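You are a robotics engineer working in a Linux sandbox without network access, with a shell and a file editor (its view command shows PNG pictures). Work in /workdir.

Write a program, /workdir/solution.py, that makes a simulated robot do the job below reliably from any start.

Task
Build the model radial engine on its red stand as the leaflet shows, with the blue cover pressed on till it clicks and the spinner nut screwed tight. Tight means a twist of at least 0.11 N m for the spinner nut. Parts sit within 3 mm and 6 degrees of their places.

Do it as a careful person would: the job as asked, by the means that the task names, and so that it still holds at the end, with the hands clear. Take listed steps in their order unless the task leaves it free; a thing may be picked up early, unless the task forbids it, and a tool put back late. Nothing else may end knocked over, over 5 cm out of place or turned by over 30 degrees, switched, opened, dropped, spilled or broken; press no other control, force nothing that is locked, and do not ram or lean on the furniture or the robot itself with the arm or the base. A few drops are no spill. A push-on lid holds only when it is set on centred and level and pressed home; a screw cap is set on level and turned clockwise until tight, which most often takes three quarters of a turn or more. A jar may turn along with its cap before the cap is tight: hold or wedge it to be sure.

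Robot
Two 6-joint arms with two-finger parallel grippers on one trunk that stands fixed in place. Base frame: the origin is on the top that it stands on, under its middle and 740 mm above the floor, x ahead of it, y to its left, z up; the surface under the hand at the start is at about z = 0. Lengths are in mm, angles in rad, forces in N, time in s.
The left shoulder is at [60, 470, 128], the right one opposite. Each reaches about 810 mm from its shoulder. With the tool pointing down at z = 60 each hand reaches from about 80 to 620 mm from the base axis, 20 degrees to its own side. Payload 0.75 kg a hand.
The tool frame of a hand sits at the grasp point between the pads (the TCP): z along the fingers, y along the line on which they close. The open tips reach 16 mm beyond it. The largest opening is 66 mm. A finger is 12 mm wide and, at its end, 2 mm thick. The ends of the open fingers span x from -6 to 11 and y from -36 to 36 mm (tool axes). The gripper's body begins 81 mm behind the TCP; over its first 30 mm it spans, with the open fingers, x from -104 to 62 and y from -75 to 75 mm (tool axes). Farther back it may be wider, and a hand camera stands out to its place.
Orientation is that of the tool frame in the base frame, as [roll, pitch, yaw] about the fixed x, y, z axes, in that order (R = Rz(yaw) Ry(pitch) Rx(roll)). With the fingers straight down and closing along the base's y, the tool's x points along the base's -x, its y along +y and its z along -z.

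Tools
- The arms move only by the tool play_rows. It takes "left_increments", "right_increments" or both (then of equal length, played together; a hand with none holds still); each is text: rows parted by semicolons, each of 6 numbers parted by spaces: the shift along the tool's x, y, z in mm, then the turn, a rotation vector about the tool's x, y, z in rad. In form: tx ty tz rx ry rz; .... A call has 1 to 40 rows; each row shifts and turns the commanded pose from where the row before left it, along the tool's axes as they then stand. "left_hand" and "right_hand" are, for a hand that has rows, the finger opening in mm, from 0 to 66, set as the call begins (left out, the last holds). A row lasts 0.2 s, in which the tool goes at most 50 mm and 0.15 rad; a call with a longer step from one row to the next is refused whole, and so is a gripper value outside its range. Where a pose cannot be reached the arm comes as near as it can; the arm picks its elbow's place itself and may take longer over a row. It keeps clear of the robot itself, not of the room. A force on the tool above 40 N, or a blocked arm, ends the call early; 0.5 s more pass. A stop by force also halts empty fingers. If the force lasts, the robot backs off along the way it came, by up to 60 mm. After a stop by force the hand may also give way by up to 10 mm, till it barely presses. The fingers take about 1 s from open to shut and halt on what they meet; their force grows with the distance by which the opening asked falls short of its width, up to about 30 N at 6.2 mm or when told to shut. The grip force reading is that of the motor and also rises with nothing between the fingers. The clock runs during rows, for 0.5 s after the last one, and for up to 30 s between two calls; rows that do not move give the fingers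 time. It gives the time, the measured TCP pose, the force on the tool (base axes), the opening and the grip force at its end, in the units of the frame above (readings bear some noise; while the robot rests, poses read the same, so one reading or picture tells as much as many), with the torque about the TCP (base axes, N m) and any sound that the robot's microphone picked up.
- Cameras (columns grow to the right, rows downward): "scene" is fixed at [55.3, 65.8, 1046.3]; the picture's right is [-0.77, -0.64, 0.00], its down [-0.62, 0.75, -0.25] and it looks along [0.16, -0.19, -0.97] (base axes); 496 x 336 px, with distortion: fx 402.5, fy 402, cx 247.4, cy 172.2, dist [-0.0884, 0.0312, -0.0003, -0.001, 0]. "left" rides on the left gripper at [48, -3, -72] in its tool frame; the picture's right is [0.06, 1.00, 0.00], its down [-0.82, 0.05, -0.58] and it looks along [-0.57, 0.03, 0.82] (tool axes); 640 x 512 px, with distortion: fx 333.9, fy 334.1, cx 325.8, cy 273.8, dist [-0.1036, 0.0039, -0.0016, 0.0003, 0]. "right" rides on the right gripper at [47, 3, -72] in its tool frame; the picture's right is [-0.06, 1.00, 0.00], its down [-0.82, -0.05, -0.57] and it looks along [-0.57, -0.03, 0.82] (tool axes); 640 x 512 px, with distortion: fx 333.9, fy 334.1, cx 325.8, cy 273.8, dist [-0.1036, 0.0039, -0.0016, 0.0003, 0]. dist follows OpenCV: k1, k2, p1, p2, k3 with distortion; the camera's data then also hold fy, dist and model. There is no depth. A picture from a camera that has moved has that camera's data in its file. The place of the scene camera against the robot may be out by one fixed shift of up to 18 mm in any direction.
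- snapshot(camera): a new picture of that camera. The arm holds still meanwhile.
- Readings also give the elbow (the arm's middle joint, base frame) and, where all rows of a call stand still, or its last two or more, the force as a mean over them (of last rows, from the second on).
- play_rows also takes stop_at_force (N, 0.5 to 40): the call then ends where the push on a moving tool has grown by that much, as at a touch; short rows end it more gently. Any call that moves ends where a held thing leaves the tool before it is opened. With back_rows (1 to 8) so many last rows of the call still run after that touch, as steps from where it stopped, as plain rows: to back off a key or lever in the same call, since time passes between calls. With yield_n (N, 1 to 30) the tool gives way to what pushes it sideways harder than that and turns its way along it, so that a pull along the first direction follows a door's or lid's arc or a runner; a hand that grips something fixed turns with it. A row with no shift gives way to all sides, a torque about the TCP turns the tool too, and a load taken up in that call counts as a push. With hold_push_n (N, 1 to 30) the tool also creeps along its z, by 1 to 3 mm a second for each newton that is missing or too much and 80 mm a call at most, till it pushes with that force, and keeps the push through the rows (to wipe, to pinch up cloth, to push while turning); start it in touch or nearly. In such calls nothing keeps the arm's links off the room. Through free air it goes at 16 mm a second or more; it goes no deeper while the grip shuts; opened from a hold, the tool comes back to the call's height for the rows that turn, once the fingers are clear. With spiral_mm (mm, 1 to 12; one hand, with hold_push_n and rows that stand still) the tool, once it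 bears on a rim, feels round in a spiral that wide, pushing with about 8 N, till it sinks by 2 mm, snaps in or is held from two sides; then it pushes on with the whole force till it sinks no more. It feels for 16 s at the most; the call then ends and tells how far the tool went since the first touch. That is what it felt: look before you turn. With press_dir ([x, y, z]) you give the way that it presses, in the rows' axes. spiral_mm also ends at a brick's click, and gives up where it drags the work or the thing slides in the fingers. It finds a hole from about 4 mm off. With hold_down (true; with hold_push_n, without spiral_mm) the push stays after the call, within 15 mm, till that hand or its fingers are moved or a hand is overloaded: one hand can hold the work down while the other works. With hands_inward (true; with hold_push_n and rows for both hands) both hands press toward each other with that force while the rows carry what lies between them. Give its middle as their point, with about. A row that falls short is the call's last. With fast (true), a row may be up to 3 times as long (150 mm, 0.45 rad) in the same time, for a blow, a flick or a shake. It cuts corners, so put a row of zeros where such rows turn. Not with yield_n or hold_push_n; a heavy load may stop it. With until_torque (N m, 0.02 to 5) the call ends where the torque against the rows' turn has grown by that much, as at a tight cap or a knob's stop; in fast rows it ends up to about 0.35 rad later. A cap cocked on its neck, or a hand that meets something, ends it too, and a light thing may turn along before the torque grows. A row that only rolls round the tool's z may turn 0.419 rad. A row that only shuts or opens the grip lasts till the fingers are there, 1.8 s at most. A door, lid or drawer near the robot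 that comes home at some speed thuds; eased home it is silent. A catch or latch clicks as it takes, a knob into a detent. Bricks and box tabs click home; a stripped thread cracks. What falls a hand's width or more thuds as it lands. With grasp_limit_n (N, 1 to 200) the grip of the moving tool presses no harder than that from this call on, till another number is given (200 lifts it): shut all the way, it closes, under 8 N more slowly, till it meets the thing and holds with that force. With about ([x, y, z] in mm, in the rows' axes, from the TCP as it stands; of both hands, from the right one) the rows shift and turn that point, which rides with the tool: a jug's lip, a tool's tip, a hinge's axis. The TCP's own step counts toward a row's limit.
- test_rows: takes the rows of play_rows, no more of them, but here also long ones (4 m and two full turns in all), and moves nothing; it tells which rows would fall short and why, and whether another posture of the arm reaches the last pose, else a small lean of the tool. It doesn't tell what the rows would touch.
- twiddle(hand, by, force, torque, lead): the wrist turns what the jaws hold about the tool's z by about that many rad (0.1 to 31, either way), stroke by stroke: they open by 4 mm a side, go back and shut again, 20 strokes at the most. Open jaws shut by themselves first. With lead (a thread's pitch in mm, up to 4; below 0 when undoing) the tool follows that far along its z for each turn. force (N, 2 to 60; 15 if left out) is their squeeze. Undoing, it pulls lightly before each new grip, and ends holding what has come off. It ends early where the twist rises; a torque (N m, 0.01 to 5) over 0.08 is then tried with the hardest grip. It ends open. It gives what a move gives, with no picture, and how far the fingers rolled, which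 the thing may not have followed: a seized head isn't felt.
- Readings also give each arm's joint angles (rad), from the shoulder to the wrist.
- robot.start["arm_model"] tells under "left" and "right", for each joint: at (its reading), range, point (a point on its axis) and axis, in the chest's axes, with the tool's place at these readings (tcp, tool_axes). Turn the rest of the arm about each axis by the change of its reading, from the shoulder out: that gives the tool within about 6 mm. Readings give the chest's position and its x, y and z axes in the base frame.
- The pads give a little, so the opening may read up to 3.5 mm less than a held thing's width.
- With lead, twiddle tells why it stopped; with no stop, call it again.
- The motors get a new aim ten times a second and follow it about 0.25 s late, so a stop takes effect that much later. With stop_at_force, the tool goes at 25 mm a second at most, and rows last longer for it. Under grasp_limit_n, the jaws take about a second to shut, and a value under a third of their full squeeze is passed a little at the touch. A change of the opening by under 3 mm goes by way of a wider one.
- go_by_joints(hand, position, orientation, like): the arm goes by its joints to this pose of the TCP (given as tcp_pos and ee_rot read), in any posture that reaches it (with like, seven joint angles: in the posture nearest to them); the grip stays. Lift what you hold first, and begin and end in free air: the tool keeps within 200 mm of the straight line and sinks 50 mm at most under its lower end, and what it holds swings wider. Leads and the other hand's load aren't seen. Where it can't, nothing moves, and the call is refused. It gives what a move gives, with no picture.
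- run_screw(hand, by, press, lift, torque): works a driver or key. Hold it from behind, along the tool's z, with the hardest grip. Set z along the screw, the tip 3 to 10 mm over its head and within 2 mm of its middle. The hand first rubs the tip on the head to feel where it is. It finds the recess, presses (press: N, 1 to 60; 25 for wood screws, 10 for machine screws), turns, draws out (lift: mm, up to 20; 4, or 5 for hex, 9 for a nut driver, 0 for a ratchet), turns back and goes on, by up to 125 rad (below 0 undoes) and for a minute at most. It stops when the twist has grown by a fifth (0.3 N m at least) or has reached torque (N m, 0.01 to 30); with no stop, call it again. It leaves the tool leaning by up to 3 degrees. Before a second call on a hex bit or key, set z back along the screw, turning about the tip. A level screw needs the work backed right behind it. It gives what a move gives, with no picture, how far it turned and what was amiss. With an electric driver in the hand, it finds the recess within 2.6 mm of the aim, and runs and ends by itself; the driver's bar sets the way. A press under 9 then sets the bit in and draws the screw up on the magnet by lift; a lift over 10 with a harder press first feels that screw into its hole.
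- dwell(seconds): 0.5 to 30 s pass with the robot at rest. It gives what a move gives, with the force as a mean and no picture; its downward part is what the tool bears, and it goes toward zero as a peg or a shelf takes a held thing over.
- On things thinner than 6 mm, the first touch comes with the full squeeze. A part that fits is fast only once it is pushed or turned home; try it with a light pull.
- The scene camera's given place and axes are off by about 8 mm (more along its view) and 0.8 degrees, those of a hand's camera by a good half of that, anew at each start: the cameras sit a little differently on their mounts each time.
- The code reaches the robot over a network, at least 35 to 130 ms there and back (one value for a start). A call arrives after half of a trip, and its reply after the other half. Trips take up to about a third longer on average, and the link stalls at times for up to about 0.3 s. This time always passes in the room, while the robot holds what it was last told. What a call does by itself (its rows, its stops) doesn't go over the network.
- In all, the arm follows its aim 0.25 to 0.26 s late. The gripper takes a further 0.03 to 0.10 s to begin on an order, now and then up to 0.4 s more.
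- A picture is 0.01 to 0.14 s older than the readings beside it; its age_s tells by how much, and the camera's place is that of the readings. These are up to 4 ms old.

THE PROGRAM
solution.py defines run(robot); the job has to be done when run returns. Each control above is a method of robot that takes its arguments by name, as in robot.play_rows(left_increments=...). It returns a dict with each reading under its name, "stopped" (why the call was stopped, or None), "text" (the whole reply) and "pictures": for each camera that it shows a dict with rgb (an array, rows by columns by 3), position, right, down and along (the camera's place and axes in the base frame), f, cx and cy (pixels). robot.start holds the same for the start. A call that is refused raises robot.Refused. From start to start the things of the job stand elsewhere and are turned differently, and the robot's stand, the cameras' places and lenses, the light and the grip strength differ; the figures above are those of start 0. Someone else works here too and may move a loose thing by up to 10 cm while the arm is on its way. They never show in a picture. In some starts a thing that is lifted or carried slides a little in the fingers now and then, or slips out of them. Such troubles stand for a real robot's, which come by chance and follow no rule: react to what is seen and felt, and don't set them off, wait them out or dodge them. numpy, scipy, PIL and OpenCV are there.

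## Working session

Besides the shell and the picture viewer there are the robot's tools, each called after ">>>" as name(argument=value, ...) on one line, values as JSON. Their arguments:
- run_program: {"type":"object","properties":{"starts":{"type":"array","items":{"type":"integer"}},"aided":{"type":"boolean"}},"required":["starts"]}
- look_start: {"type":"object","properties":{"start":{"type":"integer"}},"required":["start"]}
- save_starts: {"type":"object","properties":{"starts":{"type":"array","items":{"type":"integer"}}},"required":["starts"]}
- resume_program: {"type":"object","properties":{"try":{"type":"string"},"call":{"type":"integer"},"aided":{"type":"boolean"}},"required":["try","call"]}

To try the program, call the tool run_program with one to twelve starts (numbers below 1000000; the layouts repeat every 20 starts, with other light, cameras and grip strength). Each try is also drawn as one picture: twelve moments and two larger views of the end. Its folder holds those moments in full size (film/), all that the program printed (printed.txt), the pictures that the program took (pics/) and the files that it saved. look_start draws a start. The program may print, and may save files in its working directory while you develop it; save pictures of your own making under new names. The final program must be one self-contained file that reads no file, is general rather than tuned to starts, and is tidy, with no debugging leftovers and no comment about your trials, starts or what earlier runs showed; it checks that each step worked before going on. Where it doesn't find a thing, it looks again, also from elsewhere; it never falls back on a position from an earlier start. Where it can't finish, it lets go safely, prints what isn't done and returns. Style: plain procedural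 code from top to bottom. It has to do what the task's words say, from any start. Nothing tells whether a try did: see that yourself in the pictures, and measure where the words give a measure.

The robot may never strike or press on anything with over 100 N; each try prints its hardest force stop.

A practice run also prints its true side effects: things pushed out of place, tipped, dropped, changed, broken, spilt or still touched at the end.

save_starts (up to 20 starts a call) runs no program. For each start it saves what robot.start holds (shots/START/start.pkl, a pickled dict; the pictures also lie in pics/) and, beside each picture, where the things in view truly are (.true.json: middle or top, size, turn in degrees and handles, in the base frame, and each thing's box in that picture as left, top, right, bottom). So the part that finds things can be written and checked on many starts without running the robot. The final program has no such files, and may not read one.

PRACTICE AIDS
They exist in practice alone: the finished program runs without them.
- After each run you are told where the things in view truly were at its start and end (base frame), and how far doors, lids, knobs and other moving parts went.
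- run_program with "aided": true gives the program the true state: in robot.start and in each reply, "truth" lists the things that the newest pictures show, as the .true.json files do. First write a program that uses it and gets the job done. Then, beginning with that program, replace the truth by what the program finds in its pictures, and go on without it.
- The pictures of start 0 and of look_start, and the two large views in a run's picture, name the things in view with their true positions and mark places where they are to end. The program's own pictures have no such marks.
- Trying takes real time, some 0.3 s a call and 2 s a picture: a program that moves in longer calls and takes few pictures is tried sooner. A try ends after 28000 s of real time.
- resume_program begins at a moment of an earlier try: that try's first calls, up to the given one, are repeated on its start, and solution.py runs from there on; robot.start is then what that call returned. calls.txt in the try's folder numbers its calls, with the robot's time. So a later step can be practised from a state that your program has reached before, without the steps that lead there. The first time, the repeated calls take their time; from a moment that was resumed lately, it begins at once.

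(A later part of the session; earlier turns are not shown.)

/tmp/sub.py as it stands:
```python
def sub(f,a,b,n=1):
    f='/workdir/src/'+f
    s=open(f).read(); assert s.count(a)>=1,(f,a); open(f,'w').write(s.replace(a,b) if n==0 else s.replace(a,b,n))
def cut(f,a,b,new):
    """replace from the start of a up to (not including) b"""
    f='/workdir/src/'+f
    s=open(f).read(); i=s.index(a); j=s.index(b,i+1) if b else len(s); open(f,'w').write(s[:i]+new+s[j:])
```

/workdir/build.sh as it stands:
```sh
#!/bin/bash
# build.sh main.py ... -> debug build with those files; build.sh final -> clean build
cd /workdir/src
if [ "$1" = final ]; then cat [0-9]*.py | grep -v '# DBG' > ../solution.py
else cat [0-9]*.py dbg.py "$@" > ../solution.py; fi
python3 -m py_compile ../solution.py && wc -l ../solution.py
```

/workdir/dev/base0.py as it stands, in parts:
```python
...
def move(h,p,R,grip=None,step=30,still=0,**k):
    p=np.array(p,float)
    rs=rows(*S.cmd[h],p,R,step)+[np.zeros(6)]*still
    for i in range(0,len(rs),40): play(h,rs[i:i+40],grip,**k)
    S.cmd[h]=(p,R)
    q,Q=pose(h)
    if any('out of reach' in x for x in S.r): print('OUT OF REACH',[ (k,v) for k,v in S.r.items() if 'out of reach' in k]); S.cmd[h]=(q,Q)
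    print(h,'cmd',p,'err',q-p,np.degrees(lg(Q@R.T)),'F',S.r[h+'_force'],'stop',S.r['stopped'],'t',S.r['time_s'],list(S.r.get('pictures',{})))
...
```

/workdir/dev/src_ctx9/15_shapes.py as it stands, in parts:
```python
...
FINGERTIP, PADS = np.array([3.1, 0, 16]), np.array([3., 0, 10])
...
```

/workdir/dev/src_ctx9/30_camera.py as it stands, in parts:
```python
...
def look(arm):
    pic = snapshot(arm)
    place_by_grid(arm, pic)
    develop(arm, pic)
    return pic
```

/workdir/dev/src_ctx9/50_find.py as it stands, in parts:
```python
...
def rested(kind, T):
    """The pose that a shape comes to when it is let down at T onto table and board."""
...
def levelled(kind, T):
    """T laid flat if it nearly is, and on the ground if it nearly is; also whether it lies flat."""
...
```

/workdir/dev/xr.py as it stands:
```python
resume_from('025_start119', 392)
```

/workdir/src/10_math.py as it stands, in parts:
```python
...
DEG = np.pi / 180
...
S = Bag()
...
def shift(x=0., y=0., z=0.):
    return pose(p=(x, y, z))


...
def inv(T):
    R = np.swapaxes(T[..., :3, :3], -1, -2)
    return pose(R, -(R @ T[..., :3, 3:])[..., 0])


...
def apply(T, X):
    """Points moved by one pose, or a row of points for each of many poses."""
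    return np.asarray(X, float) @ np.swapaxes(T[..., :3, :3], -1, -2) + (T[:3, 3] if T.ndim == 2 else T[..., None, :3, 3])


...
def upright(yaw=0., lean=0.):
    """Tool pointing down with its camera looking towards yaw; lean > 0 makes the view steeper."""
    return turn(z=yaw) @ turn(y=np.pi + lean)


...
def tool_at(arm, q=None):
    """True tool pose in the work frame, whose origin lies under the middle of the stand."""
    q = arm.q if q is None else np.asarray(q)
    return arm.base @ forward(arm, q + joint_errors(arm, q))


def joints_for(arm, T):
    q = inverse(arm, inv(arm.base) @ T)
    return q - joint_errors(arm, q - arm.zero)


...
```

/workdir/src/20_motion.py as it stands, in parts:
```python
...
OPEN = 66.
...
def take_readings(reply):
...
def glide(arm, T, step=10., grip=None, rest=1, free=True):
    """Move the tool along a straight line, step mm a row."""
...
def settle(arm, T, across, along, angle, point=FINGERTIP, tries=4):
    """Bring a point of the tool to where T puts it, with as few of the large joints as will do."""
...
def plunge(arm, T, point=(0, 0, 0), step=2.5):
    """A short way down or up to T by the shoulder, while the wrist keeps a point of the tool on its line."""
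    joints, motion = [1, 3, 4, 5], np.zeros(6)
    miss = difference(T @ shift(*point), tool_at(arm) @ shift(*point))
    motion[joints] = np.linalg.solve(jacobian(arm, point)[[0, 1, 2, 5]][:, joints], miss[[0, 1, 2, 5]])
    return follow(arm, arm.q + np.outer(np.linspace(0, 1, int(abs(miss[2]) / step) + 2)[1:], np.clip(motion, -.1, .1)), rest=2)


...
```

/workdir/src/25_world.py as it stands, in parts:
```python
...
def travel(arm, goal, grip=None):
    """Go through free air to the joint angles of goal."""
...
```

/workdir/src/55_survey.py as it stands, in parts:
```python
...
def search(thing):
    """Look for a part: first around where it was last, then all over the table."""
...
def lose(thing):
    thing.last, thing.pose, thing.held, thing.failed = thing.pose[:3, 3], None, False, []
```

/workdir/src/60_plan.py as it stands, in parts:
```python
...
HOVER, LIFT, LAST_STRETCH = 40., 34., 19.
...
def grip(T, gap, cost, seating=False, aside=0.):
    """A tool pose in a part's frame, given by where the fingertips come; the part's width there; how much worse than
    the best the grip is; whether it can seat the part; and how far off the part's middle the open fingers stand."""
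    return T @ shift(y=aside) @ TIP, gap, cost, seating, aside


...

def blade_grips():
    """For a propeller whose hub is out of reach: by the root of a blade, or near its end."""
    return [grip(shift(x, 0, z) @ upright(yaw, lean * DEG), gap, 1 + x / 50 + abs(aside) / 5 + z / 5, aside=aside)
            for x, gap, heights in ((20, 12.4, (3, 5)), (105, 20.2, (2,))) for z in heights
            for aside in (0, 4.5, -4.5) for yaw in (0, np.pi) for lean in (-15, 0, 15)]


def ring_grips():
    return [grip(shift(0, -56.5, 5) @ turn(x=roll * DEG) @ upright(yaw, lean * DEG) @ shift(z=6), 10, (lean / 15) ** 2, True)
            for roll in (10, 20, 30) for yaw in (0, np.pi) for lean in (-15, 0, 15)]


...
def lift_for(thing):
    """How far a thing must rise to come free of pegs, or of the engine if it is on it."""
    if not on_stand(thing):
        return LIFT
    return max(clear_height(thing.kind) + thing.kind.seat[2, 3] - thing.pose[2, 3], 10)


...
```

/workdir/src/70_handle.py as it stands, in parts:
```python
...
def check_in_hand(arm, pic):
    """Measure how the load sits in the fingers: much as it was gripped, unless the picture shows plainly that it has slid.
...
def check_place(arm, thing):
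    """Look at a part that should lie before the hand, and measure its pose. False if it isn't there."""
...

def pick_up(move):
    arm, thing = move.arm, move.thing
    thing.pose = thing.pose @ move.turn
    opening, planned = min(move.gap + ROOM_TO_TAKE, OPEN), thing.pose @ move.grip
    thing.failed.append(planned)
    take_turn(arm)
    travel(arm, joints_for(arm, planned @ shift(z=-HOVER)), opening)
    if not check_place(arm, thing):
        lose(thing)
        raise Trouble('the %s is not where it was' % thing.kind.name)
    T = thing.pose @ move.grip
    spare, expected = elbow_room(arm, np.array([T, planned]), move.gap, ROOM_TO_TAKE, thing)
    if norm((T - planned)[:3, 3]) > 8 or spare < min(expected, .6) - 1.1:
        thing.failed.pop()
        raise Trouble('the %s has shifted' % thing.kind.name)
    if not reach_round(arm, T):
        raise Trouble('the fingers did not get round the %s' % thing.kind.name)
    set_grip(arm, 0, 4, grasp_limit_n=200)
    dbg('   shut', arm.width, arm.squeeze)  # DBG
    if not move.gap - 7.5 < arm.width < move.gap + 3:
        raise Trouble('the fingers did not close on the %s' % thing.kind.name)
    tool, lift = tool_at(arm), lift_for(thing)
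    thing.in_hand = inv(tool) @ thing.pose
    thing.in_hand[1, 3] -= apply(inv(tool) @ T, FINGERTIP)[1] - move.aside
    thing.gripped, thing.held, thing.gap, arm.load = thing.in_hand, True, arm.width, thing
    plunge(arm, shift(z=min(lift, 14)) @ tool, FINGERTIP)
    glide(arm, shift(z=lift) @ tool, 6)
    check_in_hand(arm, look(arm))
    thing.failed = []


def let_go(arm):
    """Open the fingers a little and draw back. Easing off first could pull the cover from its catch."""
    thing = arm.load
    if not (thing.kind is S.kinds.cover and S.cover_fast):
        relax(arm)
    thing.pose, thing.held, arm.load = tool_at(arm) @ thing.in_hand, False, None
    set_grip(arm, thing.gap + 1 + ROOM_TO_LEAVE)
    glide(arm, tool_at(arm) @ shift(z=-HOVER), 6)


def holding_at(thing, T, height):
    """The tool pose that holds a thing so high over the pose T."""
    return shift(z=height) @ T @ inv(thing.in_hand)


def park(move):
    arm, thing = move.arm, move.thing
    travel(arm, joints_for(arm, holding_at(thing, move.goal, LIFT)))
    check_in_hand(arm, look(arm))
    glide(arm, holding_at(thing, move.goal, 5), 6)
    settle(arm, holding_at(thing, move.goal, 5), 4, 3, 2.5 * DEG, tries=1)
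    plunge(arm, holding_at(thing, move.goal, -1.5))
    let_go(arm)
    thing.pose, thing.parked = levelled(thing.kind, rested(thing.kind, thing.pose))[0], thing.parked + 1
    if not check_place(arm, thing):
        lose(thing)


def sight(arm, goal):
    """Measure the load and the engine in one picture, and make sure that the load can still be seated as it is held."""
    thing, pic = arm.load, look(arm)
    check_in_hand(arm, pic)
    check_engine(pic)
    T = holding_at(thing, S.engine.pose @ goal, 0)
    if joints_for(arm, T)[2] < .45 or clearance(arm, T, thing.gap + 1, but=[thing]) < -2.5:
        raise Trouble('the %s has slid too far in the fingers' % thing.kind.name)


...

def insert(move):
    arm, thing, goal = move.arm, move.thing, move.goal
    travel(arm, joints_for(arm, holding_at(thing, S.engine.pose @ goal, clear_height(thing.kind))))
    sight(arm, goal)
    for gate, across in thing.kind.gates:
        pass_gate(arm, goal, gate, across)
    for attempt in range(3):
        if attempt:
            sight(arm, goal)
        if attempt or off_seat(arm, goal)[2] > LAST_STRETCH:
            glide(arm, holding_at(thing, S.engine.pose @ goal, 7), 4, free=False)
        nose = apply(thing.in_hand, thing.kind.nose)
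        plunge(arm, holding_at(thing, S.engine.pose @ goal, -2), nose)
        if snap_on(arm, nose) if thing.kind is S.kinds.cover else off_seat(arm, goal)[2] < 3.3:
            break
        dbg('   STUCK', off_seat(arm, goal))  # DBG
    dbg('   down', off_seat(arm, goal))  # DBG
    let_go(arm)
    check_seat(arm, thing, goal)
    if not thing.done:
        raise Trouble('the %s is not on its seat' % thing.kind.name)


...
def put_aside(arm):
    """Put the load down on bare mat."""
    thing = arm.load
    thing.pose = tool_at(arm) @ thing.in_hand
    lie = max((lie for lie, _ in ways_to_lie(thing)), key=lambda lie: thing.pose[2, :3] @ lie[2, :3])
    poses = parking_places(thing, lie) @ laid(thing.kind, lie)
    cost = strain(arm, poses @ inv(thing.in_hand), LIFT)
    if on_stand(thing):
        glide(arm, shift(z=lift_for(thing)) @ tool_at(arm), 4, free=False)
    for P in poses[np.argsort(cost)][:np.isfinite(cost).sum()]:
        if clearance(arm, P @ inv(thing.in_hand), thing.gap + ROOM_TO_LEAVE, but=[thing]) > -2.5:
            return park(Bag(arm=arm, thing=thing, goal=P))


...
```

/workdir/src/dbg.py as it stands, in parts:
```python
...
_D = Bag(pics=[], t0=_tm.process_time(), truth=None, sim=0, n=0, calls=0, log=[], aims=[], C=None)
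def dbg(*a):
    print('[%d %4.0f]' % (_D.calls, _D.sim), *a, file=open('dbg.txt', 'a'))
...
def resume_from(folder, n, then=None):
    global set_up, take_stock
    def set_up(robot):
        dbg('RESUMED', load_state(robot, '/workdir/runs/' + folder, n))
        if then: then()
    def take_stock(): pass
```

```bash
cd /workdir; cat > /tmp/e.py <<'E'
exec(open('/tmp/sub.py').read())
sub('70_handle.py','def pick_up(move):\n','def take_hold(move):\n    """Check that the part still lies there, and shut the fingers on it."""\n')
cut('70_handle.py','    tool, lift = tool_at(arm), lift_for(thing)\n','def let_go','''    tool = tool_at(arm)
    thing.in_hand = inv(tool) @ thing.pose
    thing.in_hand[1, 3] -= apply(inv(tool) @ T, FINGERTIP)[1] - move.aside
    thing.gripped, thing.held, thing.gap, arm.load = thing.in_hand, True, arm.width, thing


def lift(arm):
    thing, tool = arm.load, tool_at(arm)
    height = lift_for(thing)
    plunge(arm, shift(z=min(height, 14)) @ tool, FINGERTIP)
    glide(arm, shift(z=height) @ tool, 6)
    check_in_hand(arm, look(arm))
    thing.failed = []


''')
cut('70_handle.py','def park(move):','def sight','''def leave(arm):
    """Let go of the load on the ground, and see how it has come to lie."""
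    thing = arm.load
    let_go(arm)
    thing.pose, thing.parked, thing.failed = levelled(thing.kind, rested(thing.kind, thing.pose))[0], thing.parked + 1, []
    if not check_place(arm, thing):
        lose(thing)


def drag(arm, aside):
    """Slide the load away from what it lies hard against."""
    tool = tool_at(arm)
    glide(arm, shift(*tool[:2, 1] * 4.5 * aside, .5) @ tool, 3, free=False)
    leave(arm)


def park(arm, goal):
    thing = arm.load
    travel(arm, joints_for(arm, holding_at(thing, goal, LIFT)))
    check_in_hand(arm, look(arm))
    glide(arm, holding_at(thing, goal, 5), 6)
    settle(arm, holding_at(thing, goal, 5), 4, 3, 2.5 * DEG, tries=1)
    plunge(arm, holding_at(thing, goal, -1.5))
    leave(arm)


''')
sub('70_handle.py','''def insert(move):
    arm, thing, goal = move.arm, move.thing, move.goal
''','''def insert(arm, goal):
    thing = arm.load
''')
sub('70_handle.py','park(Bag(arm=arm, thing=thing, goal=P))','park(arm, P)')
sub('70_handle.py','''        pick_up(move)
        if not move.parking:
            return insert(move)
        park(move)
''','''        take_hold(move)
        if move.aside:
            drag(move.arm, move.aside)
            continue
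        lift(move.arm)
        if not move.parking:
            return insert(move.arm, move.goal)
        park(move.arm, move.goal)
''')
cut('60_plan.py','def blade_grips','def ring_grips','''def blade_grips():
    """For a propeller whose hub is out of reach: near the end of a blade; or at its root, only to drag it off a wall."""
    return [grip(shift(x, 0, z) @ upright(yaw, lean * DEG), gap, cost + z / 5, aside=aside)
            for x, z, gap, cost, aside in [(105, 2, 20.2, 3, 0)] + [(20, z, 12.4, 2, side * 4.5) for z in (3, 5, 6.5) for side in (1, -1)]
            for yaw in (0, np.pi) for lean in (-15, 0, 15)]


''')
E
python3 /tmp/e.py; ./build.sh ../dev/xr.py
```

```text
2243 ../solution.py
```

>>> resume_program(try="025_start119", call=392, aided=true)

```text
start 119: the program ran to its end; ended at 1016 s after 243 calls; force stops 0; side effects: none; picture: runs/027_start119/film.png
truly, at the start (base frame, mm): exhaust ring middle [401.0, -146.0, 23.0], turned -90.0 degrees; finned cylinder middle [462.0, 254.0, 25.0], turned 88.0 degrees; finned cylinder middle [269.0, 372.0, 14.0], turned -33.0 degrees; finned cylinder middle [273.0, 275.0, 25.0], turned -149.0 degrees; finned cylinder middle [367.0, 180.0, 25.0], turned 133.0 degrees; finned cylinder middle [144.0, 200.0, 14.0], turned 161.0 degrees; finned cylinder middle [474.0, 358.0, 14.0], turned -57.0 degrees; finned cylinder middle [260.0, 184.0, 25.0], turned -47.0 degrees; ignition ring middle [289.0, -182.0, 23.0], turned -90.0 degrees; gear housing middle [143.0, -144.0, 9.0], turned -71.0 degrees; wooden propeller middle [302.0, -244.0, 6.0], turned -1.0 degrees; hub spacer middle [223.0, -78.0, 22.0], turned -90.0 degrees; blue cover middle [166.0, 26.0, 16.0], turned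 20.0 degrees; spinner nut middle [223.0, -134.0, 30.0], turned -90.0 degrees; crankcase middle [373.0, 50.0, 73.0], turned -90.0 degrees; engine project board middle [335.0, 50.0, 13.0], turned -90.0 degrees
truly, at the end (base frame, mm): exhaust ring middle [373.0, 50.0, 38.0], turned -77.0 degrees; finned cylinder middle [325.0, 73.0, 59.0], turned 154.0 degrees; finned cylinder middle [361.0, 102.0, 59.0], turned 103.0 degrees; finned cylinder middle [427.0, 50.0, 59.0], turned 0.0 degrees; finned cylinder middle [325.0, 27.0, 59.0], turned -154.0 degrees; finned cylinder middle [361.0, -2.0, 59.0], turned -103.0 degrees; finned cylinder middle [406.0, 8.0, 59.0], turned -52.0 degrees; finned cylinder middle [407.0, 92.0, 59.0], turned 51.0 degrees; ignition ring middle [373.0, 50.0, 78.0], turned 138.0 degrees; gear housing middle [373.0, 50.0, 96.0], turned 132.0 degrees; wooden propeller middle [373.0, 50.0, 113.0], turned -90.0 degrees; hub spacer middle [373.0, 50.0, 123.0], turned -56.0 degrees; blue cover middle [373.0, 50.0, 77.0], turned 175.0 degrees; spinner nut middle [373.0, 50.0, 139.0], turned -59.0 degrees; red tape gun middle [369.0, -506.0, 29.0], turned 10.0 degrees; address label middle [360.0, -690.0, 75.0], turned -90.0 degrees
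truly, parts that move: brown carton left top flap turns from 90 (shut) to 0 (open) degrees: 0 at the start, 0 to 0 on the way, 0 at the end
The engine is built.
```

```bash
cd /workdir; head -18 runs/027_start119/dbg.txt | cut -c1-220
```

```text
[392    0] RESUMED propeller 0
[392    0] STATE propeller 0 cpu 3
[392    0] MOVE right wooden propeller (-70.9 -294.2 0.0 | 0.0 0.0 -1.0) park (-140.0 -60.0 11.0 | 0.0 0.0 150.0) 5.6 grip (23.1 -4.5 21.0 | 0.0 -0.0 0.0)
[395  659]    place wooden propeller (-71.3 -294.3 0.7 | 0.6 -0.2 -1.1) moved (-0.3 -0.1 0.7 | 0.6 -0.2 -0.1) 0.63 0.84 T:+0 +0 -1 z6 y-1 t0
[397  663]    at grip [0.01 0.52 0.63]
[398  664]    shut 13.0 25.8
[404  672]    place wooden propeller (-69.9 -310.7 0.6 | 0.4 -0.4 -6.1) moved (-0.3 2.9 0.6 | 0.4 -0.3 -5.0) 0.60 0.86 T:-0 +1 -1 z6 y-6 t0
[404  672] MOVE right wooden propeller (-69.9 -310.7 0.6 | 0.4 -0.4 -6.1) seat 1.0 grip (8.4 0.0 20.7 | 0.0 20.0 0.0)
[407  677]    place wooden propeller (-69.6 -310.7 -0.3 | 0.5 -0.7 -6.0) moved (0.3 -0.0 -0.9 | 0.1 -0.3 0.1) 0.60 0.74 T:-0 +1 +0 z6 y-6 t0
[409  681]    at grip [-0.28  0.71  0.47]
[410  683]    shut 24.6 24.7
[414  688]    in hand  (-0.2 0.2 -0.3 | -1.1 0.6 -0.4) 0.56 0.77 [0.49 0.48] w 24.6 T:-0 +0 +0 z43 y-6 t1
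[417  695]    in hand  (-0.1 0.2 -0.7 | -2.0 0.7 -0.7) 0.57 0.79 [0.51 0.51] w 24.6 T:-1 +0 -1 z152 y-90 t1 E0 0 0
[417  695]    engine (1.0 0.1 -0.3 | -0.1 -0.3 0.1) 0.54 623 grid [ 1.19  0.42 -0.11  0.04  0.16  0.01]
[424  702]    lined up 5 [-0.22 -0.34]
[424  702]    over gate [-0.44 -0.26 34.  ]
[425  705]    by arm [ 0.4  -0.01 24.34]
[427  706]    in hand  (-0.3 0.2 -0.3 | -2.2 0.4 -0.8) 0.56 0.78 [0.49 0.5 ] w 24.6 T:-1 +1 +0 z136 y-90 t3 E0 0 0
```

```bash
cd /workdir; ls runs/025_start110/st | tail -3; cat > dev/xr.py <<'E'
def _then():
    nut = S.parts['nut'][0]; nut.pose = shift(0, -150, 20); lose(nut); _D.calls = 555
    take_readings(S.robot.start)
    for a in S.arms: a.aim, a.aim_known, a.grip = a.q, False, OPEN
resume_from('025_start110', max(int(f[:4]) for f in _os.listdir('/workdir/runs/025_start110/st') if f[0] == '0'), _then)
E
./build.sh ../dev/xr.py
```

```text
0408.pkl
0436.pkl
views.pkl
2247 ../solution.py
```

>>> resume_program(try="025_start110", call=555, aided=true)

```text
start 110: the program ran to its end; ended at 1139 s after 172 calls; force stops 0; side effects: none; picture: runs/028_start110/film.png
truly, at the start (base frame, mm): exhaust ring middle [401.0, -146.0, 23.0], turned -90.0 degrees; finned cylinder middle [422.0, 354.0, 18.0], turned 57.0 degrees; finned cylinder middle [345.0, 370.0, 14.0], turned 55.0 degrees; finned cylinder middle [144.0, 207.0, 14.0], turned -77.0 degrees; finned cylinder middle [224.0, 381.0, 14.0], turned -58.0 degrees; finned cylinder middle [473.0, 272.0, 25.0], turned -81.0 degrees; finned cylinder middle [174.0, 286.0, 14.0], turned -89.0 degrees; finned cylinder middle [291.0, 194.0, 25.0], turned -166.0 degrees; ignition ring middle [289.0, -182.0, 23.0], turned -90.0 degrees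; gear housing middle [402.0, -252.0, 9.0], turned 52.0 degrees; wooden propeller middle [231.0, 98.0, 24.0], turned -90.0 degrees; hub spacer middle [223.0, -78.0, 22.0], turned -90.0 degrees; blue cover middle [129.0, -135.0, 10.0], turned 77.0 degrees; spinner nut middle [223.0, -134.0, 30.0], turned -90.0 degrees; crankcase middle [373.0, 50.0, 73.0], turned -90.0 degrees; engine project board middle [335.0, 50.0, 13.0], turned -90.0 degrees
truly, at the end (base frame, mm): exhaust ring middle [373.0, 50.0, 38.0], turned 102.0 degrees; finned cylinder middle [426.0, 50.0, 59.0], turned 0.0 degrees; finned cylinder middle [361.0, -2.0, 59.0], turned -103.0 degrees; finned cylinder middle [406.0, 92.0, 59.0], turned 51.0 degrees; finned cylinder middle [361.0, 102.0, 59.0], turned 103.0 degrees; finned cylinder middle [406.0, 8.0, 59.0], turned -51.0 degrees; finned cylinder middle [325.0, 27.0, 59.0], turned -154.0 degrees; finned cylinder middle [325.0, 73.0, 59.0], turned 154.0 degrees; ignition ring middle [373.0, 51.0, 78.0], turned 65.0 degrees; gear housing middle [373.0, 50.0, 96.0], turned 177.0 degrees; wooden propeller middle [373.0, 50.0, 113.0], turned -90.0 degrees; hub spacer middle [373.0, 50.0, 123.0], turned -146.0 degrees; blue cover middle [373.0, 50.0, 77.0], turned 165.0 degrees; spinner nut middle [373.0, 50.0, 139.0], turned 59.0 degrees; red tape gun middle [369.0, -506.0, 29.0], turned 10.0 degrees; address label middle [360.0, -690.0, 75.0], turned -90.0 degrees
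The engine is built.
```

```bash
cd /workdir; grep -v "engine\|lined\|centred\|stroke\|twist" runs/028_start110/dbg.txt | head -40 | cut -c1-220
```

```text
[436    0] RESUMED nut 0
[555    0] STATE nut 0 cpu 3
[562  887]   spot spinner nut [   8.51 -237.4    33.75] 0.84 0.71 0.99 (8.1 -231.9 27.2 | 32.7 118.1 -13.6)
[562  887] MOVE right spinner nut (8.1 -231.9 28.1 | 32.7 118.1 -13.6) park (-140.0 -30.0 17.8 | 16.0 27.7 150.0) 6.7 grip (12.4 0.0 5.8 | 0.0 72.0 0.0)
[565  897]    place spinner nut (8.8 -232.1 27.7 | 142.7 -38.1 79.6) moved (0.8 -0.3 -0.4 | -1.3 0.8 0.3) 0.64 0.92 T:-1 +1 -0 z21 y74 t123 E0 0 0
[567  901]    at grip [ 0.45  0.16 -0.79]
[568  902]    shut 25.0 21.3
[572  907]    in hand  (0.1 0.0 -0.1 | -0.2 -0.1 -0.3) 0.49 0.90 [0.47 0.47 0.47] w 25.0 T:-1 +1 -0 z55 y74 t122 E0 0 0
[575  916]    in hand  (0.2 0.2 -0.0 | -0.7 0.2 -0.7) 0.62 0.97 [0.61 0.61 0.63] w 25.0 T:+0 -0 -1 z58 y39 t33 E0 0 0
[582  925]    place spinner nut (-144.1 -28.6 11.5 | 0.6 1.1 150.4) moved (-8.8 5.1 0.5 | 0.6 1.1 1.5) 0.77 0.96 T:+1 -0 -0 z23 y37 t0 E0 0 0
[582  925] MOVE left spinner nut (-144.1 -28.6 11.5 | 0.6 1.1 148.9) seat 0.7 grip (5.8 0.0 17.6 | 0.0 10.0 0.0)
[587  941]    place spinner nut (-143.6 -28.9 11.8 | 0.4 1.5 136.4) moved (0.4 -0.3 0.4 | -0.2 0.4 2.5) 0.74 0.97 T:+0 -0 -1 z23 y37 t0 E0 0 0
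[591  946]    at grip [-0.51 -0.89 -0.72]
[592  948]    shut 25.2 21.2
[596  952]    in hand  (0.4 0.3 -0.4 | -0.5 -0.1 -0.1) 0.58 0.92 [0.56 0.56 0.56] w 25.2 T:+0 -0 -1 z58 y36 t1 E0 0 0
[599  957]    in hand  (0.4 0.3 0.0 | -0.6 -0.0 -0.1) 0.56 0.89 [0.53 0.54 0.56] w 25.2 T:-0 +0 -1 z156 y52 t2 E0 0 0
[602  960]    over gate [-0.29  0.23  7.52]
[603  963]    by arm [-0.09 -0.13  0.37]
[604  964]    by arm [-0.09 -0.23  0.37]
[606  966]    in hand  (1.3 0.3 -0.1 | -1.0 -0.1 -0.2) 0.62 0.86 [0.58 0.58 0.58] w 25.2 T:-1 +0 -2 z145 y52 t0 E0 0 0
[606  966]    gate 2 [ 0.48 -0.41  0.6 ]
[607  968]    down [ 0.58 -0.32  0.6 ]
[612  974]    ON spinner nut (-0.3 -0.1 0.1 | -0.4 -1.4 0.1) 0.71 0.90 [0.67] T:-1 +0 -1 z145 y52 t0 E0 0 0
[612  974] STATE tighten cpu 15
[615  981]    nut (-0.1 0.2 134.7 | -0.5 0.1 150.0) 0.51 0.79 T:-0 -1 -2 z145 y52 t0 E0 0 0
[623  989]    nut (0.1 0.0 133.7 | -0.1 -0.4 0.2) 0.58 0.96 T:-0 -0 -1 z145 y52 t0 E0 0 0
[664 1072] STATE wrench cpu 16
[666 1073]    nut (0.0 -0.3 128.6 | 0.4 0.5 0.1) 0.63 0.96 T:-1 -0 -1 z140 y-112 t0 E0 0 0
[688 1097]    nut (0.2 0.1 128.1 | -0.3 0.4 -0.1) 0.65 0.93 T:-1 -1 -0 z140 y154 t0 E0 0 0
[722 1132] STATE straighten cpu 17
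[725 1134]    propeller (-0.1 -0.1 108.5 | 0.5 -0.5 -90.1) 0.66 0.81 T:-0 +0 -1 z113 y-90 t1 E0 0 0
[727 1139] END cpu 18
```

```bash
cd /workdir; ./build.sh; cat > /tmp/sum.py <<'E'
import sys,glob,re
for d in sorted(glob.glob('/workdir/runs/%s_*'%sys.argv[1])):
    L=open(d+'/dbg.txt').read().splitlines()
    out=[]
    for l in L:
        m=re.match(r'\[(\d+) +\d+\] *(.*)',l)
        if not m: out.append(l[:150]); continue
        t=m[2]
        if t.startswith(('TROUBLE','GIVEN','STUCK','REFUSED','CLEARING','WIDE')) or (t.startswith('reply') and "{'heard': 'snap'}" not in t):
            t=t.replace('TROUBLE the ','!').replace('finned ','').replace('reply play_rows ','R:')
            out.append('%s:%s'%(m[1],t[:75] if not t.startswith('WIDE') else 'WIDE'))
    tw=[float(re.search(r'twist (-?[\d.]+)',l)[1]) for l in L if '  twist' in l][-5:]
    print(d.split('start')[1],L[-1][:24],'slid',sum('SLID' in l for l in L),'parks',sum('MOVE' in l and ' park ' in l for l in L),'tw',tw and sorted(tw)[2],'|',' | '.join(out))
E
```

```text
2242 ../solution.py
```

>>> run_program(starts=[126,127,128,129,130,131,132,133,134,135,137,139], aided=true)

```text
start 126: the program crashed; ended at 562 s after 340 calls; force stops 0; side effects: re ignition is still touched; picture: runs/029_start126/film.png
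truly, at the start (base frame, mm): exhaust ring middle [401.0, -146.0, 23.0], turned -90.0 degrees; finned cylinder middle [161.0, 230.0, 14.0], turned -11.0 degrees; finned cylinder middle [427.0, 184.0, 25.0], turned 167.0 degrees; finned cylinder middle [317.0, 208.0, 25.0], turned 73.0 degrees; finned cylinder middle [217.0, 353.0, 18.0], turned 119.0 degrees; finned cylinder middle [467.0, 375.0, 14.0], turned 162.0 degrees; finned cylinder middle [172.0, 142.0, 14.0], turned -102.0 degrees; finned cylinder middle [348.0, 367.0, 14.0], turned 28.0 degrees; ignition ring middle [289.0, -182.0, 23.0], turned -90.0 degrees; gear housing middle [175.0, -48.0, 9.0], turned 135.0 degrees; wooden propeller middle [231.0, 98.0, 24.0], turned -90.0 degrees; hub spacer middle [223.0, -78.0, 22.0], turned -90.0 degrees; blue cover middle [309.0, -264.0, 10.0], turned 53.0 degrees; spinner nut middle [223.0, -134.0, 30.0], turned -90.0 degrees; crankcase middle [373.0, 50.0, 73.0], turned -90.0 degrees; engine project board middle [335.0, 50.0, 13.0], turned -90.0 degrees
truly, at the end (base frame, mm): exhaust ring middle [373.0, 50.0, 38.0], turned 90.0 degrees; finned cylinder middle [361.0, -2.0, 59.0], turned -103.0 degrees; finned cylinder middle [361.0, 102.0, 59.0], turned 103.0 degrees; finned cylinder middle [427.0, 50.0, 59.0], turned 0.0 degrees; finned cylinder middle [407.0, 8.0, 59.0], turned -51.0 degrees; finned cylinder middle [325.0, 73.0, 59.0], turned 154.0 degrees; finned cylinder middle [325.0, 27.0, 59.0], turned -154.0 degrees; finned cylinder middle [407.0, 92.0, 59.0], turned 51.0 degrees; ignition ring middle [375.0, 50.0, 148.0], turned -87.0 degrees; gear housing middle [175.0, -48.0, 9.0], turned 135.0 degrees; wooden propeller middle [231.0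, 98.0, 24.0], turned -90.0 degrees; hub spacer middle [223.0, -78.0, 22.0], turned -90.0 degrees; blue cover middle [373.0, 50.0, 77.0], turned -132.0 degrees; spinner nut middle [223.0, -134.0, 30.0], turned -90.0 degrees; crankcase middle [373.0, 50.0, 73.0], turned -90.0 degrees; engine project board middle [335.0, 50.0, 13.0], turned -90.0 degrees
Traceback (most recent call last):
  File "solution.py", line 2234, in run
    try: _run(robot)
         ~~~~^^^^^^^
  File "solution.py", line 2155, in run
    build()
    ~~~~~^^
  File "solution.py", line 2137, in build
    mount(name, slot)
    ~~~~~^^^^^^^^^^^^
  File "solution.py", line 1929, in mount
    persist(bring, name, slot, tries=8)
    ~~~~~~~^^^^^^^^^^^^^^^^^^^^^^^^^^^^
  File "solution.py", line 1889, in persist
    return step(*args)
  File "solution.py", line 1923, in bring
    return insert(move.arm, move.goal)
  File "solution.py", line 1804, in insert
    sight(arm, goal)
    ~~~~~^^^^^^^^^^^
  File "solution.py", line 1755, in sight
    check_engine(pic)
    ~~~~~~~~~~~~^^^^^
  File "solution.py", line 1631, in check_engine
    names = ('cylinder', 'cover', 'housing', 'spacer') * S.parts['cover'][0].done
            ~~~~~~~~~~~~~~~~~~~~~~~~~~~~~~~~~~~~~~~~~~~^~~~~~~~~~~~~~~~~~~~~~~~~~
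TypeError: can't multiply sequence by non-int of type 'numpy.bool'

start 127: the program crashed; ended at 706 s after 420 calls; force stops 0; side effects: re ignition is still touched; picture: runs/029_start127/film.png
truly, at the start (base frame, mm): exhaust ring middle [401.0, -146.0, 23.0], turned -90.0 degrees; finned cylinder middle [369.0, 341.0, 21.0], turned 110.0 degrees; finned cylinder middle [314.0, 208.0, 26.0], turned -37.0 degrees; finned cylinder middle [189.0, 346.0, 14.0], turned 40.0 degrees; finned cylinder middle [381.0, 150.0, 25.0], turned -4.0 degrees; finned cylinder middle [159.0, 169.0, 14.0], turned 16.0 degrees; finned cylinder middle [518.0, 321.0, 14.0], turned -178.0 degrees; finned cylinder middle [457.0, 189.0, 25.0], turned -90.0 degrees; ignition ring middle [289.0, -182.0, 23.0], turned -90.0 degrees; gear housing middle [159.0, 81.0, 9.0], turned 51.0 degrees; wooden propeller middle [231.0, 98.0, 24.0], turned -90.0 degrees; hub spacer middle [223.0, -78.0, 22.0], turned -90.0 degrees; blue cover middle [360.0, -269.0, 10.0], turned -130.0 degrees; spinner nut middle [223.0, -134.0, 30.0], turned -90.0 degrees; crankcase middle [373.0, 50.0, 73.0], turned -90.0 degrees; engine project board middle [335.0, 50.0, 13.0], turned -90.0 degrees
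truly, at the end (base frame, mm): exhaust ring middle [373.0, 50.0, 38.0], turned 87.0 degrees; finned cylinder middle [407.0, 8.0, 59.0], turned -51.0 degrees; finned cylinder middle [406.0, 92.0, 59.0], turned 51.0 degrees; finned cylinder middle [325.0, 73.0, 59.0], turned 154.0 degrees; finned cylinder middle [325.0, 27.0, 59.0], turned -154.0 degrees; finned cylinder middle [427.0, 50.0, 59.0], turned 0.0 degrees; finned cylinder middle [361.0, -2.0, 59.0], turned -103.0 degrees; finned cylinder middle [361.0, 102.0, 59.0], turned 103.0 degrees; ignition ring middle [375.0, 51.0, 148.0], turned -94.0 degrees; gear housing middle [159.0, 81.0, 9.0], turned 51.0 degrees; wooden propeller middle [231.0, 98.0, 24.0], turned -90.0 degrees; hub spacer middle [223.0, -78.0, 22.0], turned -90.0 degrees; blue cover middle [373.0, 50.0, 77.0], turned 54.0 degrees; spinner nut middle [223.0, -134.0, 30.0], turned -90.0 degrees; crankcase middle [373.0, 50.0, 73.0], turned -90.0 degrees; engine project board middle [335.0, 50.0, 13.0], turned -90.0 degrees
Traceback (most recent call last):
  File "solution.py", line 2234, in run
    try: _run(robot)
         ~~~~^^^^^^^
  File "solution.py", line 2155, in run
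    build()
    ~~~~~^^
  File "solution.py", line 2137, in build
    mount(name, slot)
    ~~~~~^^^^^^^^^^^^
  File "solution.py", line 1929, in mount
    persist(bring, name, slot, tries=8)
    ~~~~~~~^^^^^^^^^^^^^^^^^^^^^^^^^^^^
  File "solution.py", line 1889, in persist
    return step(*args)
  File "solution.py", line 1923, in bring
    return insert(move.arm, move.goal)
  File "solution.py", line 1804, in insert
    sight(arm, goal)
    ~~~~~^^^^^^^^^^^
  File "solution.py", line 1755, in sight
    check_engine(pic)
    ~~~~~~~~~~~~^^^^^
  File "solution.py", line 1631, in check_engine
    names = ('cylinder', 'cover', 'housing', 'spacer') * S.parts['cover'][0].done
            ~~~~~~~~~~~~~~~~~~~~~~~~~~~~~~~~~~~~~~~~~~~^~~~~~~~~~~~~~~~~~~~~~~~~~
TypeError: can't multiply sequence by non-int of type 'numpy.bool'

start 128: the program crashed; ended at 606 s after 363 calls; force stops 0; side effects: re ignition is still touched; picture: runs/029_start128/film.png
truly, at the start (base frame, mm): exhaust ring middle [351.0, -146.0, 23.0], turned -90.0 degrees; finned cylinder middle [240.0, 208.0, 26.0], turned -73.0 degrees; finned cylinder middle [301.0, 172.0, 25.0], turned -140.0 degrees; finned cylinder middle [190.0, 286.0, 25.0], turned 120.0 degrees; finned cylinder middle [103.0, 121.0, 14.0], turned -78.0 degrees; finned cylinder middle [329.0, 291.0, 25.0], turned 167.0 degrees; finned cylinder middle [202.0, 367.0, 14.0], turned -26.0 degrees; finned cylinder middle [122.0, 275.0, 14.0], turned -107.0 degrees; ignition ring middle [239.0, -182.0, 23.0], turned -90.0 degrees; gear housing middle [144.0, -269.0, 9.0], turned -133.0 degrees; wooden propeller middle [181.0, 98.0, 24.0], turned -90.0 degrees; blue cover middle [243.0, -86.0, 28.0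], turned -90.0 degrees; spinner nut middle [173.0, -134.0, 30.0], turned -90.0 degrees; crankcase middle [323.0, 50.0, 73.0], turned -90.0 degrees; engine project board middle [285.0, 50.0, 13.0], turned -90.0 degrees; engine leaflet middle [546.0, 65.0, 133.0], turned -89.0 degrees
truly, at the end (base frame, mm): exhaust ring middle [323.0, 50.0, 38.0], turned 91.0 degrees; finned cylinder middle [311.0, -2.0, 59.0], turned -103.0 degrees; finned cylinder middle [357.0, 8.0, 59.0], turned -51.0 degrees; finned cylinder middle [275.0, 73.0, 59.0], turned 154.0 degrees; finned cylinder middle [377.0, 50.0, 59.0], turned 0.0 degrees; finned cylinder middle [311.0, 102.0, 59.0], turned 103.0 degrees; finned cylinder middle [356.0, 92.0, 59.0], turned 51.0 degrees; finned cylinder middle [275.0, 26.0, 59.0], turned -154.0 degrees; ignition ring middle [324.0, 48.0, 150.0], turned -106.0 degrees; gear housing middle [144.0, -269.0, 9.0], turned -133.0 degrees; wooden propeller middle [181.0, 98.0, 24.0], turned -90.0 degrees; hub spacer middle [173.0, -78.0, 22.0], turned -90.0 degrees; blue cover middle [323.0, 50.0, 77.0], turned -86.0 degrees; spinner nut middle [173.0, -134.0, 30.0], turned -90.0 degrees; crankcase middle [323.0, 50.0, 73.0], turned -90.0 degrees; engine project board middle [285.0, 50.0, 13.0], turned -90.0 degrees
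Traceback (most recent call last):
  File "solution.py", line 2234, in run
    try: _run(robot)
         ~~~~^^^^^^^
  File "solution.py", line 2155, in run
    build()
    ~~~~~^^
  File "solution.py", line 2137, in build
    mount(name, slot)
    ~~~~~^^^^^^^^^^^^
  File "solution.py", line 1929, in mount
    persist(bring, name, slot, tries=8)
    ~~~~~~~^^^^^^^^^^^^^^^^^^^^^^^^^^^^
  File "solution.py", line 1889, in persist
    return step(*args)
  File "solution.py", line 1923, in bring
    return insert(move.arm, move.goal)
  File "solution.py", line 1804, in insert
    sight(arm, goal)
    ~~~~~^^^^^^^^^^^
  File "solution.py", line 1755, in sight
    check_engine(pic)
    ~~~~~~~~~~~~^^^^^
  File "solution.py", line 1631, in check_engine
    names = ('cylinder', 'cover', 'housing', 'spacer') * S.parts['cover'][0].done
            ~~~~~~~~~~~~~~~~~~~~~~~~~~~~~~~~~~~~~~~~~~~^~~~~~~~~~~~~~~~~~~~~~~~~~
TypeError: can't multiply sequence by non-int of type 'numpy.bool'

start 129: the program crashed; ended at 594 s after 373 calls; force stops 0; side effects: re ignition is still touched; picture: runs/029_start129/film.png
truly, at the start (base frame, mm): exhaust ring middle [401.0, -146.0, 23.0], turned -90.0 degrees; finned cylinder middle [242.0, 364.0, 14.0], turned -106.0 degrees; finned cylinder middle [381.0, 370.0, 14.0], turned -60.0 degrees; finned cylinder middle [262.0, 116.0, 25.0], turned 84.0 degrees; finned cylinder middle [219.0, 248.0, 25.0], turned -80.0 degrees; finned cylinder middle [428.0, 164.0, 25.0], turned 88.0 degrees; finned cylinder middle [181.0, 358.0, 14.0], turned -109.0 degrees; finned cylinder middle [152.0, 239.0, 14.0], turned -88.0 degrees; ignition ring middle [289.0, -182.0, 23.0], turned -90.0 degrees; gear housing middle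 [259.0, -258.0, 9.0], turned -158.0 degrees; wooden propeller middle [136.0, 65.0, 6.0], turned -71.0 degrees; hub spacer middle [223.0, -78.0, 22.0], turned -90.0 degrees; blue cover middle [142.0, -168.0, 10.0], turned -167.0 degrees; spinner nut middle [223.0, -134.0, 30.0], turned -90.0 degrees; crankcase middle [373.0, 50.0, 73.0], turned -90.0 degrees; engine project board middle [335.0, 50.0, 13.0], turned -90.0 degrees
truly, at the end (base frame, mm): exhaust ring middle [373.0, 50.0, 38.0], turned 92.0 degrees; finned cylinder middle [427.0, 50.0, 59.0], turned 0.0 degrees; finned cylinder middle [361.0, -2.0, 59.0], turned -103.0 degrees; finned cylinder middle [407.0, 8.0, 59.0], turned -51.0 degrees; finned cylinder middle [325.0, 73.0, 59.0], turned 154.0 degrees; finned cylinder middle [361.0, 102.0, 59.0], turned 103.0 degrees; finned cylinder middle [325.0, 27.0, 59.0], turned -154.0 degrees; finned cylinder middle [407.0, 92.0, 59.0], turned 51.0 degrees; ignition ring middle [375.0, 49.0, 146.0], turned -115.0 degrees; gear housing middle [259.0, -258.0, 9.0], turned -158.0 degrees; wooden propeller middle [136.0, 65.0, 6.0], turned -71.0 degrees; hub spacer middle [223.0, -78.0, 22.0], turned -90.0 degrees; blue cover middle [373.0, 50.0, 77.0], turned -119.0 degrees; spinner nut middle [223.0, -134.0, 30.0], turned -90.0 degrees; crankcase middle [373.0, 50.0, 73.0], turned -90.0 degrees; engine project board middle [335.0, 50.0, 13.0], turned -90.0 degrees
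truly, parts that move: brown carton left top flap turns from 90 (shut) to 0 (open) degrees: 0 at the start, 0 to 0 on the way, 0 at the end
Traceback (most recent call last):
  File "solution.py", line 2234, in run
    try: _run(robot)
         ~~~~^^^^^^^
  File "solution.py", line 2155, in run
    build()
    ~~~~~^^
  File "solution.py", line 2137, in build
    mount(name, slot)
    ~~~~~^^^^^^^^^^^^
  File "solution.py", line 1929, in mount
    persist(bring, name, slot, tries=8)
    ~~~~~~~^^^^^^^^^^^^^^^^^^^^^^^^^^^^
  File "solution.py", line 1889, in persist
    return step(*args)
  File "solution.py", line 1923, in bring
    return insert(move.arm, move.goal)
  File "solution.py", line 1804, in insert
    sight(arm, goal)
    ~~~~~^^^^^^^^^^^
  File "solution.py", line 1755, in sight
    check_engine(pic)
    ~~~~~~~~~~~~^^^^^
  File "solution.py", line 1631, in check_engine
    names = ('cylinder', 'cover', 'housing', 'spacer') * S.parts['cover'][0].done
            ~~~~~~~~~~~~~~~~~~~~~~~~~~~~~~~~~~~~~~~~~~~^~~~~~~~~~~~~~~~~~~~~~~~~~
TypeError: can't multiply sequence by non-int of type 'numpy.bool'

start 130: the program crashed; ended at 566 s after 336 calls; force stops 0; side effects: re ignition is still touched; re ignition does not stay where it was left; picture: runs/029_start130/film.png
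truly, at the start (base frame, mm): exhaust ring middle [401.0, -146.0, 23.0], turned -90.0 degrees; finned cylinder middle [421.0, 354.0, 18.0], turned 57.0 degrees; finned cylinder middle [344.0, 371.0, 14.0], turned 55.0 degrees; finned cylinder middle [144.0, 207.0, 14.0], turned -77.0 degrees; finned cylinder middle [224.0, 381.0, 14.0], turned -58.0 degrees; finned cylinder middle [473.0, 272.0, 25.0], turned -81.0 degrees; finned cylinder middle [174.0, 286.0, 14.0], turned -89.0 degrees; finned cylinder middle [291.0, 194.0, 25.0], turned -166.0 degrees; ignition ring middle [289.0, -182.0, 23.0], turned -90.0 degrees; gear housing middle [402.0, -252.0, 9.0], turned 52.0 degrees; wooden propeller middle [231.0, 98.0, 24.0], turned -90.0 degrees; hub spacer middle [223.0, -78.0, 22.0], turned -90.0 degrees; blue cover middle [129.0, -135.0, 10.0], turned 77.0 degrees; spinner nut middle [223.0, -134.0, 30.0], turned -90.0 degrees; crankcase middle [373.0, 50.0, 73.0], turned -90.0 degrees; engine project board middle [335.0, 50.0, 13.0], turned -90.0 degrees
truly, at the end (base frame, mm): exhaust ring middle [373.0, 50.0, 38.0], turned 87.0 degrees; finned cylinder middle [427.0, 50.0, 59.0], turned 0.0 degrees; finned cylinder middle [361.0, -2.0, 59.0], turned -103.0 degrees; finned cylinder middle [406.0, 92.0, 59.0], turned 51.0 degrees; finned cylinder middle [361.0, 102.0, 59.0], turned 103.0 degrees; finned cylinder middle [407.0, 8.0, 59.0], turned -51.0 degrees; finned cylinder middle [325.0, 27.0, 59.0], turned -154.0 degrees; finned cylinder middle [325.0, 73.0, 59.0], turned 154.0 degrees; ignition ring middle [375.0, 50.0, 150.0], turned 22.0 degrees; gear housing middle [402.0, -252.0, 9.0], turned 52.0 degrees; wooden propeller middle [231.0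, 98.0, 24.0], turned -90.0 degrees; hub spacer middle [223.0, -78.0, 22.0], turned -90.0 degrees; blue cover middle [373.0, 50.0, 77.0], turned 151.0 degrees; spinner nut middle [223.0, -134.0, 30.0], turned -90.0 degrees; crankcase middle [373.0, 50.0, 73.0], turned -90.0 degrees; engine project board middle [335.0, 50.0, 13.0], turned -90.0 degrees
Traceback (most recent call last):
  File "solution.py", line 2234, in run
    try: _run(robot)
         ~~~~^^^^^^^
  File "solution.py", line 2155, in run
    build()
    ~~~~~^^
  File "solution.py", line 2137, in build
    mount(name, slot)
    ~~~~~^^^^^^^^^^^^
  File "solution.py", line 1929, in mount
    persist(bring, name, slot, tries=8)
    ~~~~~~~^^^^^^^^^^^^^^^^^^^^^^^^^^^^
  File "solution.py", line 1889, in persist
    return step(*args)
  File "solution.py", line 1923, in bring
    return insert(move.arm, move.goal)
  File "solution.py", line 1804, in insert
    sight(arm, goal)
    ~~~~~^^^^^^^^^^^
  File "solution.py", line 1755, in sight
    check_engine(pic)
    ~~~~~~~~~~~~^^^^^
  File "solution.py", line 1631, in check_engine
    names = ('cylinder', 'cover', 'housing', 'spacer') * S.parts['cover'][0].done
            ~~~~~~~~~~~~~~~~~~~~~~~~~~~~~~~~~~~~~~~~~~~^~~~~~~~~~~~~~~~~~~~~~~~~~
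TypeError: can't multiply sequence by non-int of type 'numpy.bool'

start 131: the program crashed; ended at 659 s after 389 calls; force stops 0; side effects: re ignition is still touched; picture: runs/029_start131/film.png
truly, at the start (base frame, mm): exhaust ring middle [401.0, -146.0, 23.0], turned -90.0 degrees; finned cylinder middle [424.0, 354.0, 18.0], turned 124.0 degrees; finned cylinder middle [196.0, 361.0, 14.0], turned -153.0 degrees; finned cylinder middle [278.0, 363.0, 14.0], turned 26.0 degrees; finned cylinder middle [463.0, 179.0, 25.0], turned 100.0 degrees; finned cylinder middle [516.0, 305.0, 14.0], turned -152.0 degrees; finned cylinder middle [269.0, 191.0, 25.0], turned 53.0 degrees; finned cylinder middle [248.0, 111.0, 25.0], turned 115.0 degrees; ignition ring middle [289.0, -182.0, 23.0], turned -90.0 degrees; gear housing middle [255.0, -250.0, 9.0], turned -87.0 degrees; wooden propeller middle [140.0, 76.0, 6.0], turned -76.0 degrees; hub spacer middle [223.0, -78.0, 22.0], turned -90.0 degrees; blue cover middle [248.0, 4.0, 21.0], turned 171.0 degrees; spinner nut middle [223.0, -134.0, 30.0], turned -90.0 degrees; crankcase middle [373.0, 50.0, 73.0], turned -90.0 degrees; engine project board middle [335.0, 50.0, 13.0], turned -90.0 degrees
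truly, at the end (base frame, mm): exhaust ring middle [373.0, 50.0, 38.0], turned 91.0 degrees; finned cylinder middle [406.0, 8.0, 59.0], turned -51.0 degrees; finned cylinder middle [427.0, 50.0, 59.0], turned 0.0 degrees; finned cylinder middle [361.0, 102.0, 59.0], turned 103.0 degrees; finned cylinder middle [407.0, 92.0, 59.0], turned 51.0 degrees; finned cylinder middle [325.0, 27.0, 59.0], turned -154.0 degrees; finned cylinder middle [361.0, -2.0, 59.0], turned -103.0 degrees; finned cylinder middle [325.0, 73.0, 59.0], turned 154.0 degrees; ignition ring middle [372.0, 50.0, 146.0], turned 14.0 degrees; gear housing middle [255.0, -250.0, 9.0], turned -87.0 degrees; wooden propeller middle [140.0, 76.0, 6.0], turned -76.0 degrees; hub spacer middle [223.0, -78.0, 22.0], turned -90.0 degrees; blue cover middle [373.0, 50.0, 77.0], turned -172.0 degrees; spinner nut middle [223.0, -134.0, 30.0], turned -90.0 degrees; crankcase middle [373.0, 50.0, 73.0], turned -90.0 degrees; engine project board middle [335.0, 50.0, 13.0], turned -90.0 degrees
Traceback (most recent call last):
  File "solution.py", line 2234, in run
    try: _run(robot)
         ~~~~^^^^^^^
  File "solution.py", line 2155, in run
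    build()
    ~~~~~^^
  File "solution.py", line 2137, in build
    mount(name, slot)
    ~~~~~^^^^^^^^^^^^
  File "solution.py", line 1929, in mount
    persist(bring, name, slot, tries=8)
    ~~~~~~~^^^^^^^^^^^^^^^^^^^^^^^^^^^^
  File "solution.py", line 1889, in persist
    return step(*args)
  File "solution.py", line 1923, in bring
    return insert(move.arm, move.goal)
  File "solution.py", line 1804, in insert
    sight(arm, goal)
    ~~~~~^^^^^^^^^^^
  File "solution.py", line 1755, in sight
    check_engine(pic)
    ~~~~~~~~~~~~^^^^^
  File "solution.py", line 1631, in check_engine
    names = ('cylinder', 'cover', 'housing', 'spacer') * S.parts['cover'][0].done
            ~~~~~~~~~~~~~~~~~~~~~~~~~~~~~~~~~~~~~~~~~~~^~~~~~~~~~~~~~~~~~~~~~~~~~
TypeError: can't multiply sequence by non-int of type 'numpy.bool'

start 132: the program crashed; ended at 662 s after 395 calls; force stops 0; side effects: re ignition is still touched; picture: runs/029_start132/film.png
truly, at the start (base frame, mm): exhaust ring middle [401.0, -196.0, 23.0], turned -90.0 degrees; finned cylinder middle [437.0, 237.0, 25.0], turned -90.0 degrees; finned cylinder middle [279.0, 208.0, 25.0], turned 162.0 degrees; finned cylinder middle [204.0, 139.0, 25.0], turned 31.0 degrees; finned cylinder middle [432.0, 125.0, 25.0], turned 97.0 degrees; finned cylinder middle [203.0, 277.0, 25.0], turned -70.0 degrees; finned cylinder middle [153.0, 70.0, 12.0], turned 61.0 degrees; finned cylinder middle [351.0, 152.0, 25.0], turned 130.0 degrees; ignition ring middle [289.0, -232.0, 23.0], turned -90.0 degrees; gear housing middle [340.0, -297.0, 9.0], turned 130.0 degrees; wooden propeller middle [427.0, 319.0, 6.0], turned -5.0 degrees; hub spacer middle [223.0, -128.0, 22.0], turned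 -90.0 degrees; blue cover middle [154.0, -273.0, 10.0], turned -69.0 degrees; spinner nut middle [223.0, -184.0, 30.0], turned -90.0 degrees; crankcase middle [373.0, 0.0, 73.0], turned -90.0 degrees; engine project board middle [335.0, 0.0, 13.0], turned -90.0 degrees
truly, at the end (base frame, mm): exhaust ring middle [373.0, 0.0, 38.0], turned 25.0 degrees; finned cylinder middle [361.0, -52.0, 59.0], turned -103.0 degrees; finned cylinder middle [361.0, 52.0, 59.0], turned 103.0 degrees; finned cylinder middle [407.0, -42.0, 59.0], turned -51.0 degrees; finned cylinder middle [407.0, 42.0, 59.0], turned 51.0 degrees; finned cylinder middle [427.0, 0.0, 59.0], turned 0.0 degrees; finned cylinder middle [325.0, -23.0, 59.0], turned -154.0 degrees; finned cylinder middle [325.0, 23.0, 59.0], turned 154.0 degrees; ignition ring middle [375.0, 0.0, 151.0], turned -160.0 degrees; gear housing middle [340.0, -297.0, 9.0], turned 130.0 degrees; wooden propeller middle [427.0, 319.0, 6.0], turned -5.0 degrees; hub spacer middle [223.0, -128.0, 22.0], turned -90.0 degrees; blue cover middle [373.0, 0.0, 77.0], turned 51.0 degrees; spinner nut middle [223.0, -184.0, 30.0], turned -90.0 degrees; crankcase middle [373.0, 0.0, 73.0], turned -90.0 degrees; engine project board middle [335.0, 0.0, 13.0], turned -90.0 degrees
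truly, parts that move: brown carton left top flap turns from 90 (shut) to 0 (open) degrees: 0 at the start, 0 to 0 on the way, 0 at the end
Traceback (most recent call last):
  File "solution.py", line 2234, in run
    try: _run(robot)
         ~~~~^^^^^^^
  File "solution.py", line 2155, in run
    build()
    ~~~~~^^
  File "solution.py", line 2137, in build
    mount(name, slot)
    ~~~~~^^^^^^^^^^^^
  File "solution.py", line 1929, in mount
    persist(bring, name, slot, tries=8)
    ~~~~~~~^^^^^^^^^^^^^^^^^^^^^^^^^^^^
  File "solution.py", line 1889, in persist
    return step(*args)
  File "solution.py", line 1923, in bring
    return insert(move.arm, move.goal)
  File "solution.py", line 1804, in insert
    sight(arm, goal)
    ~~~~~^^^^^^^^^^^
  File "solution.py", line 1755, in sight
    check_engine(pic)
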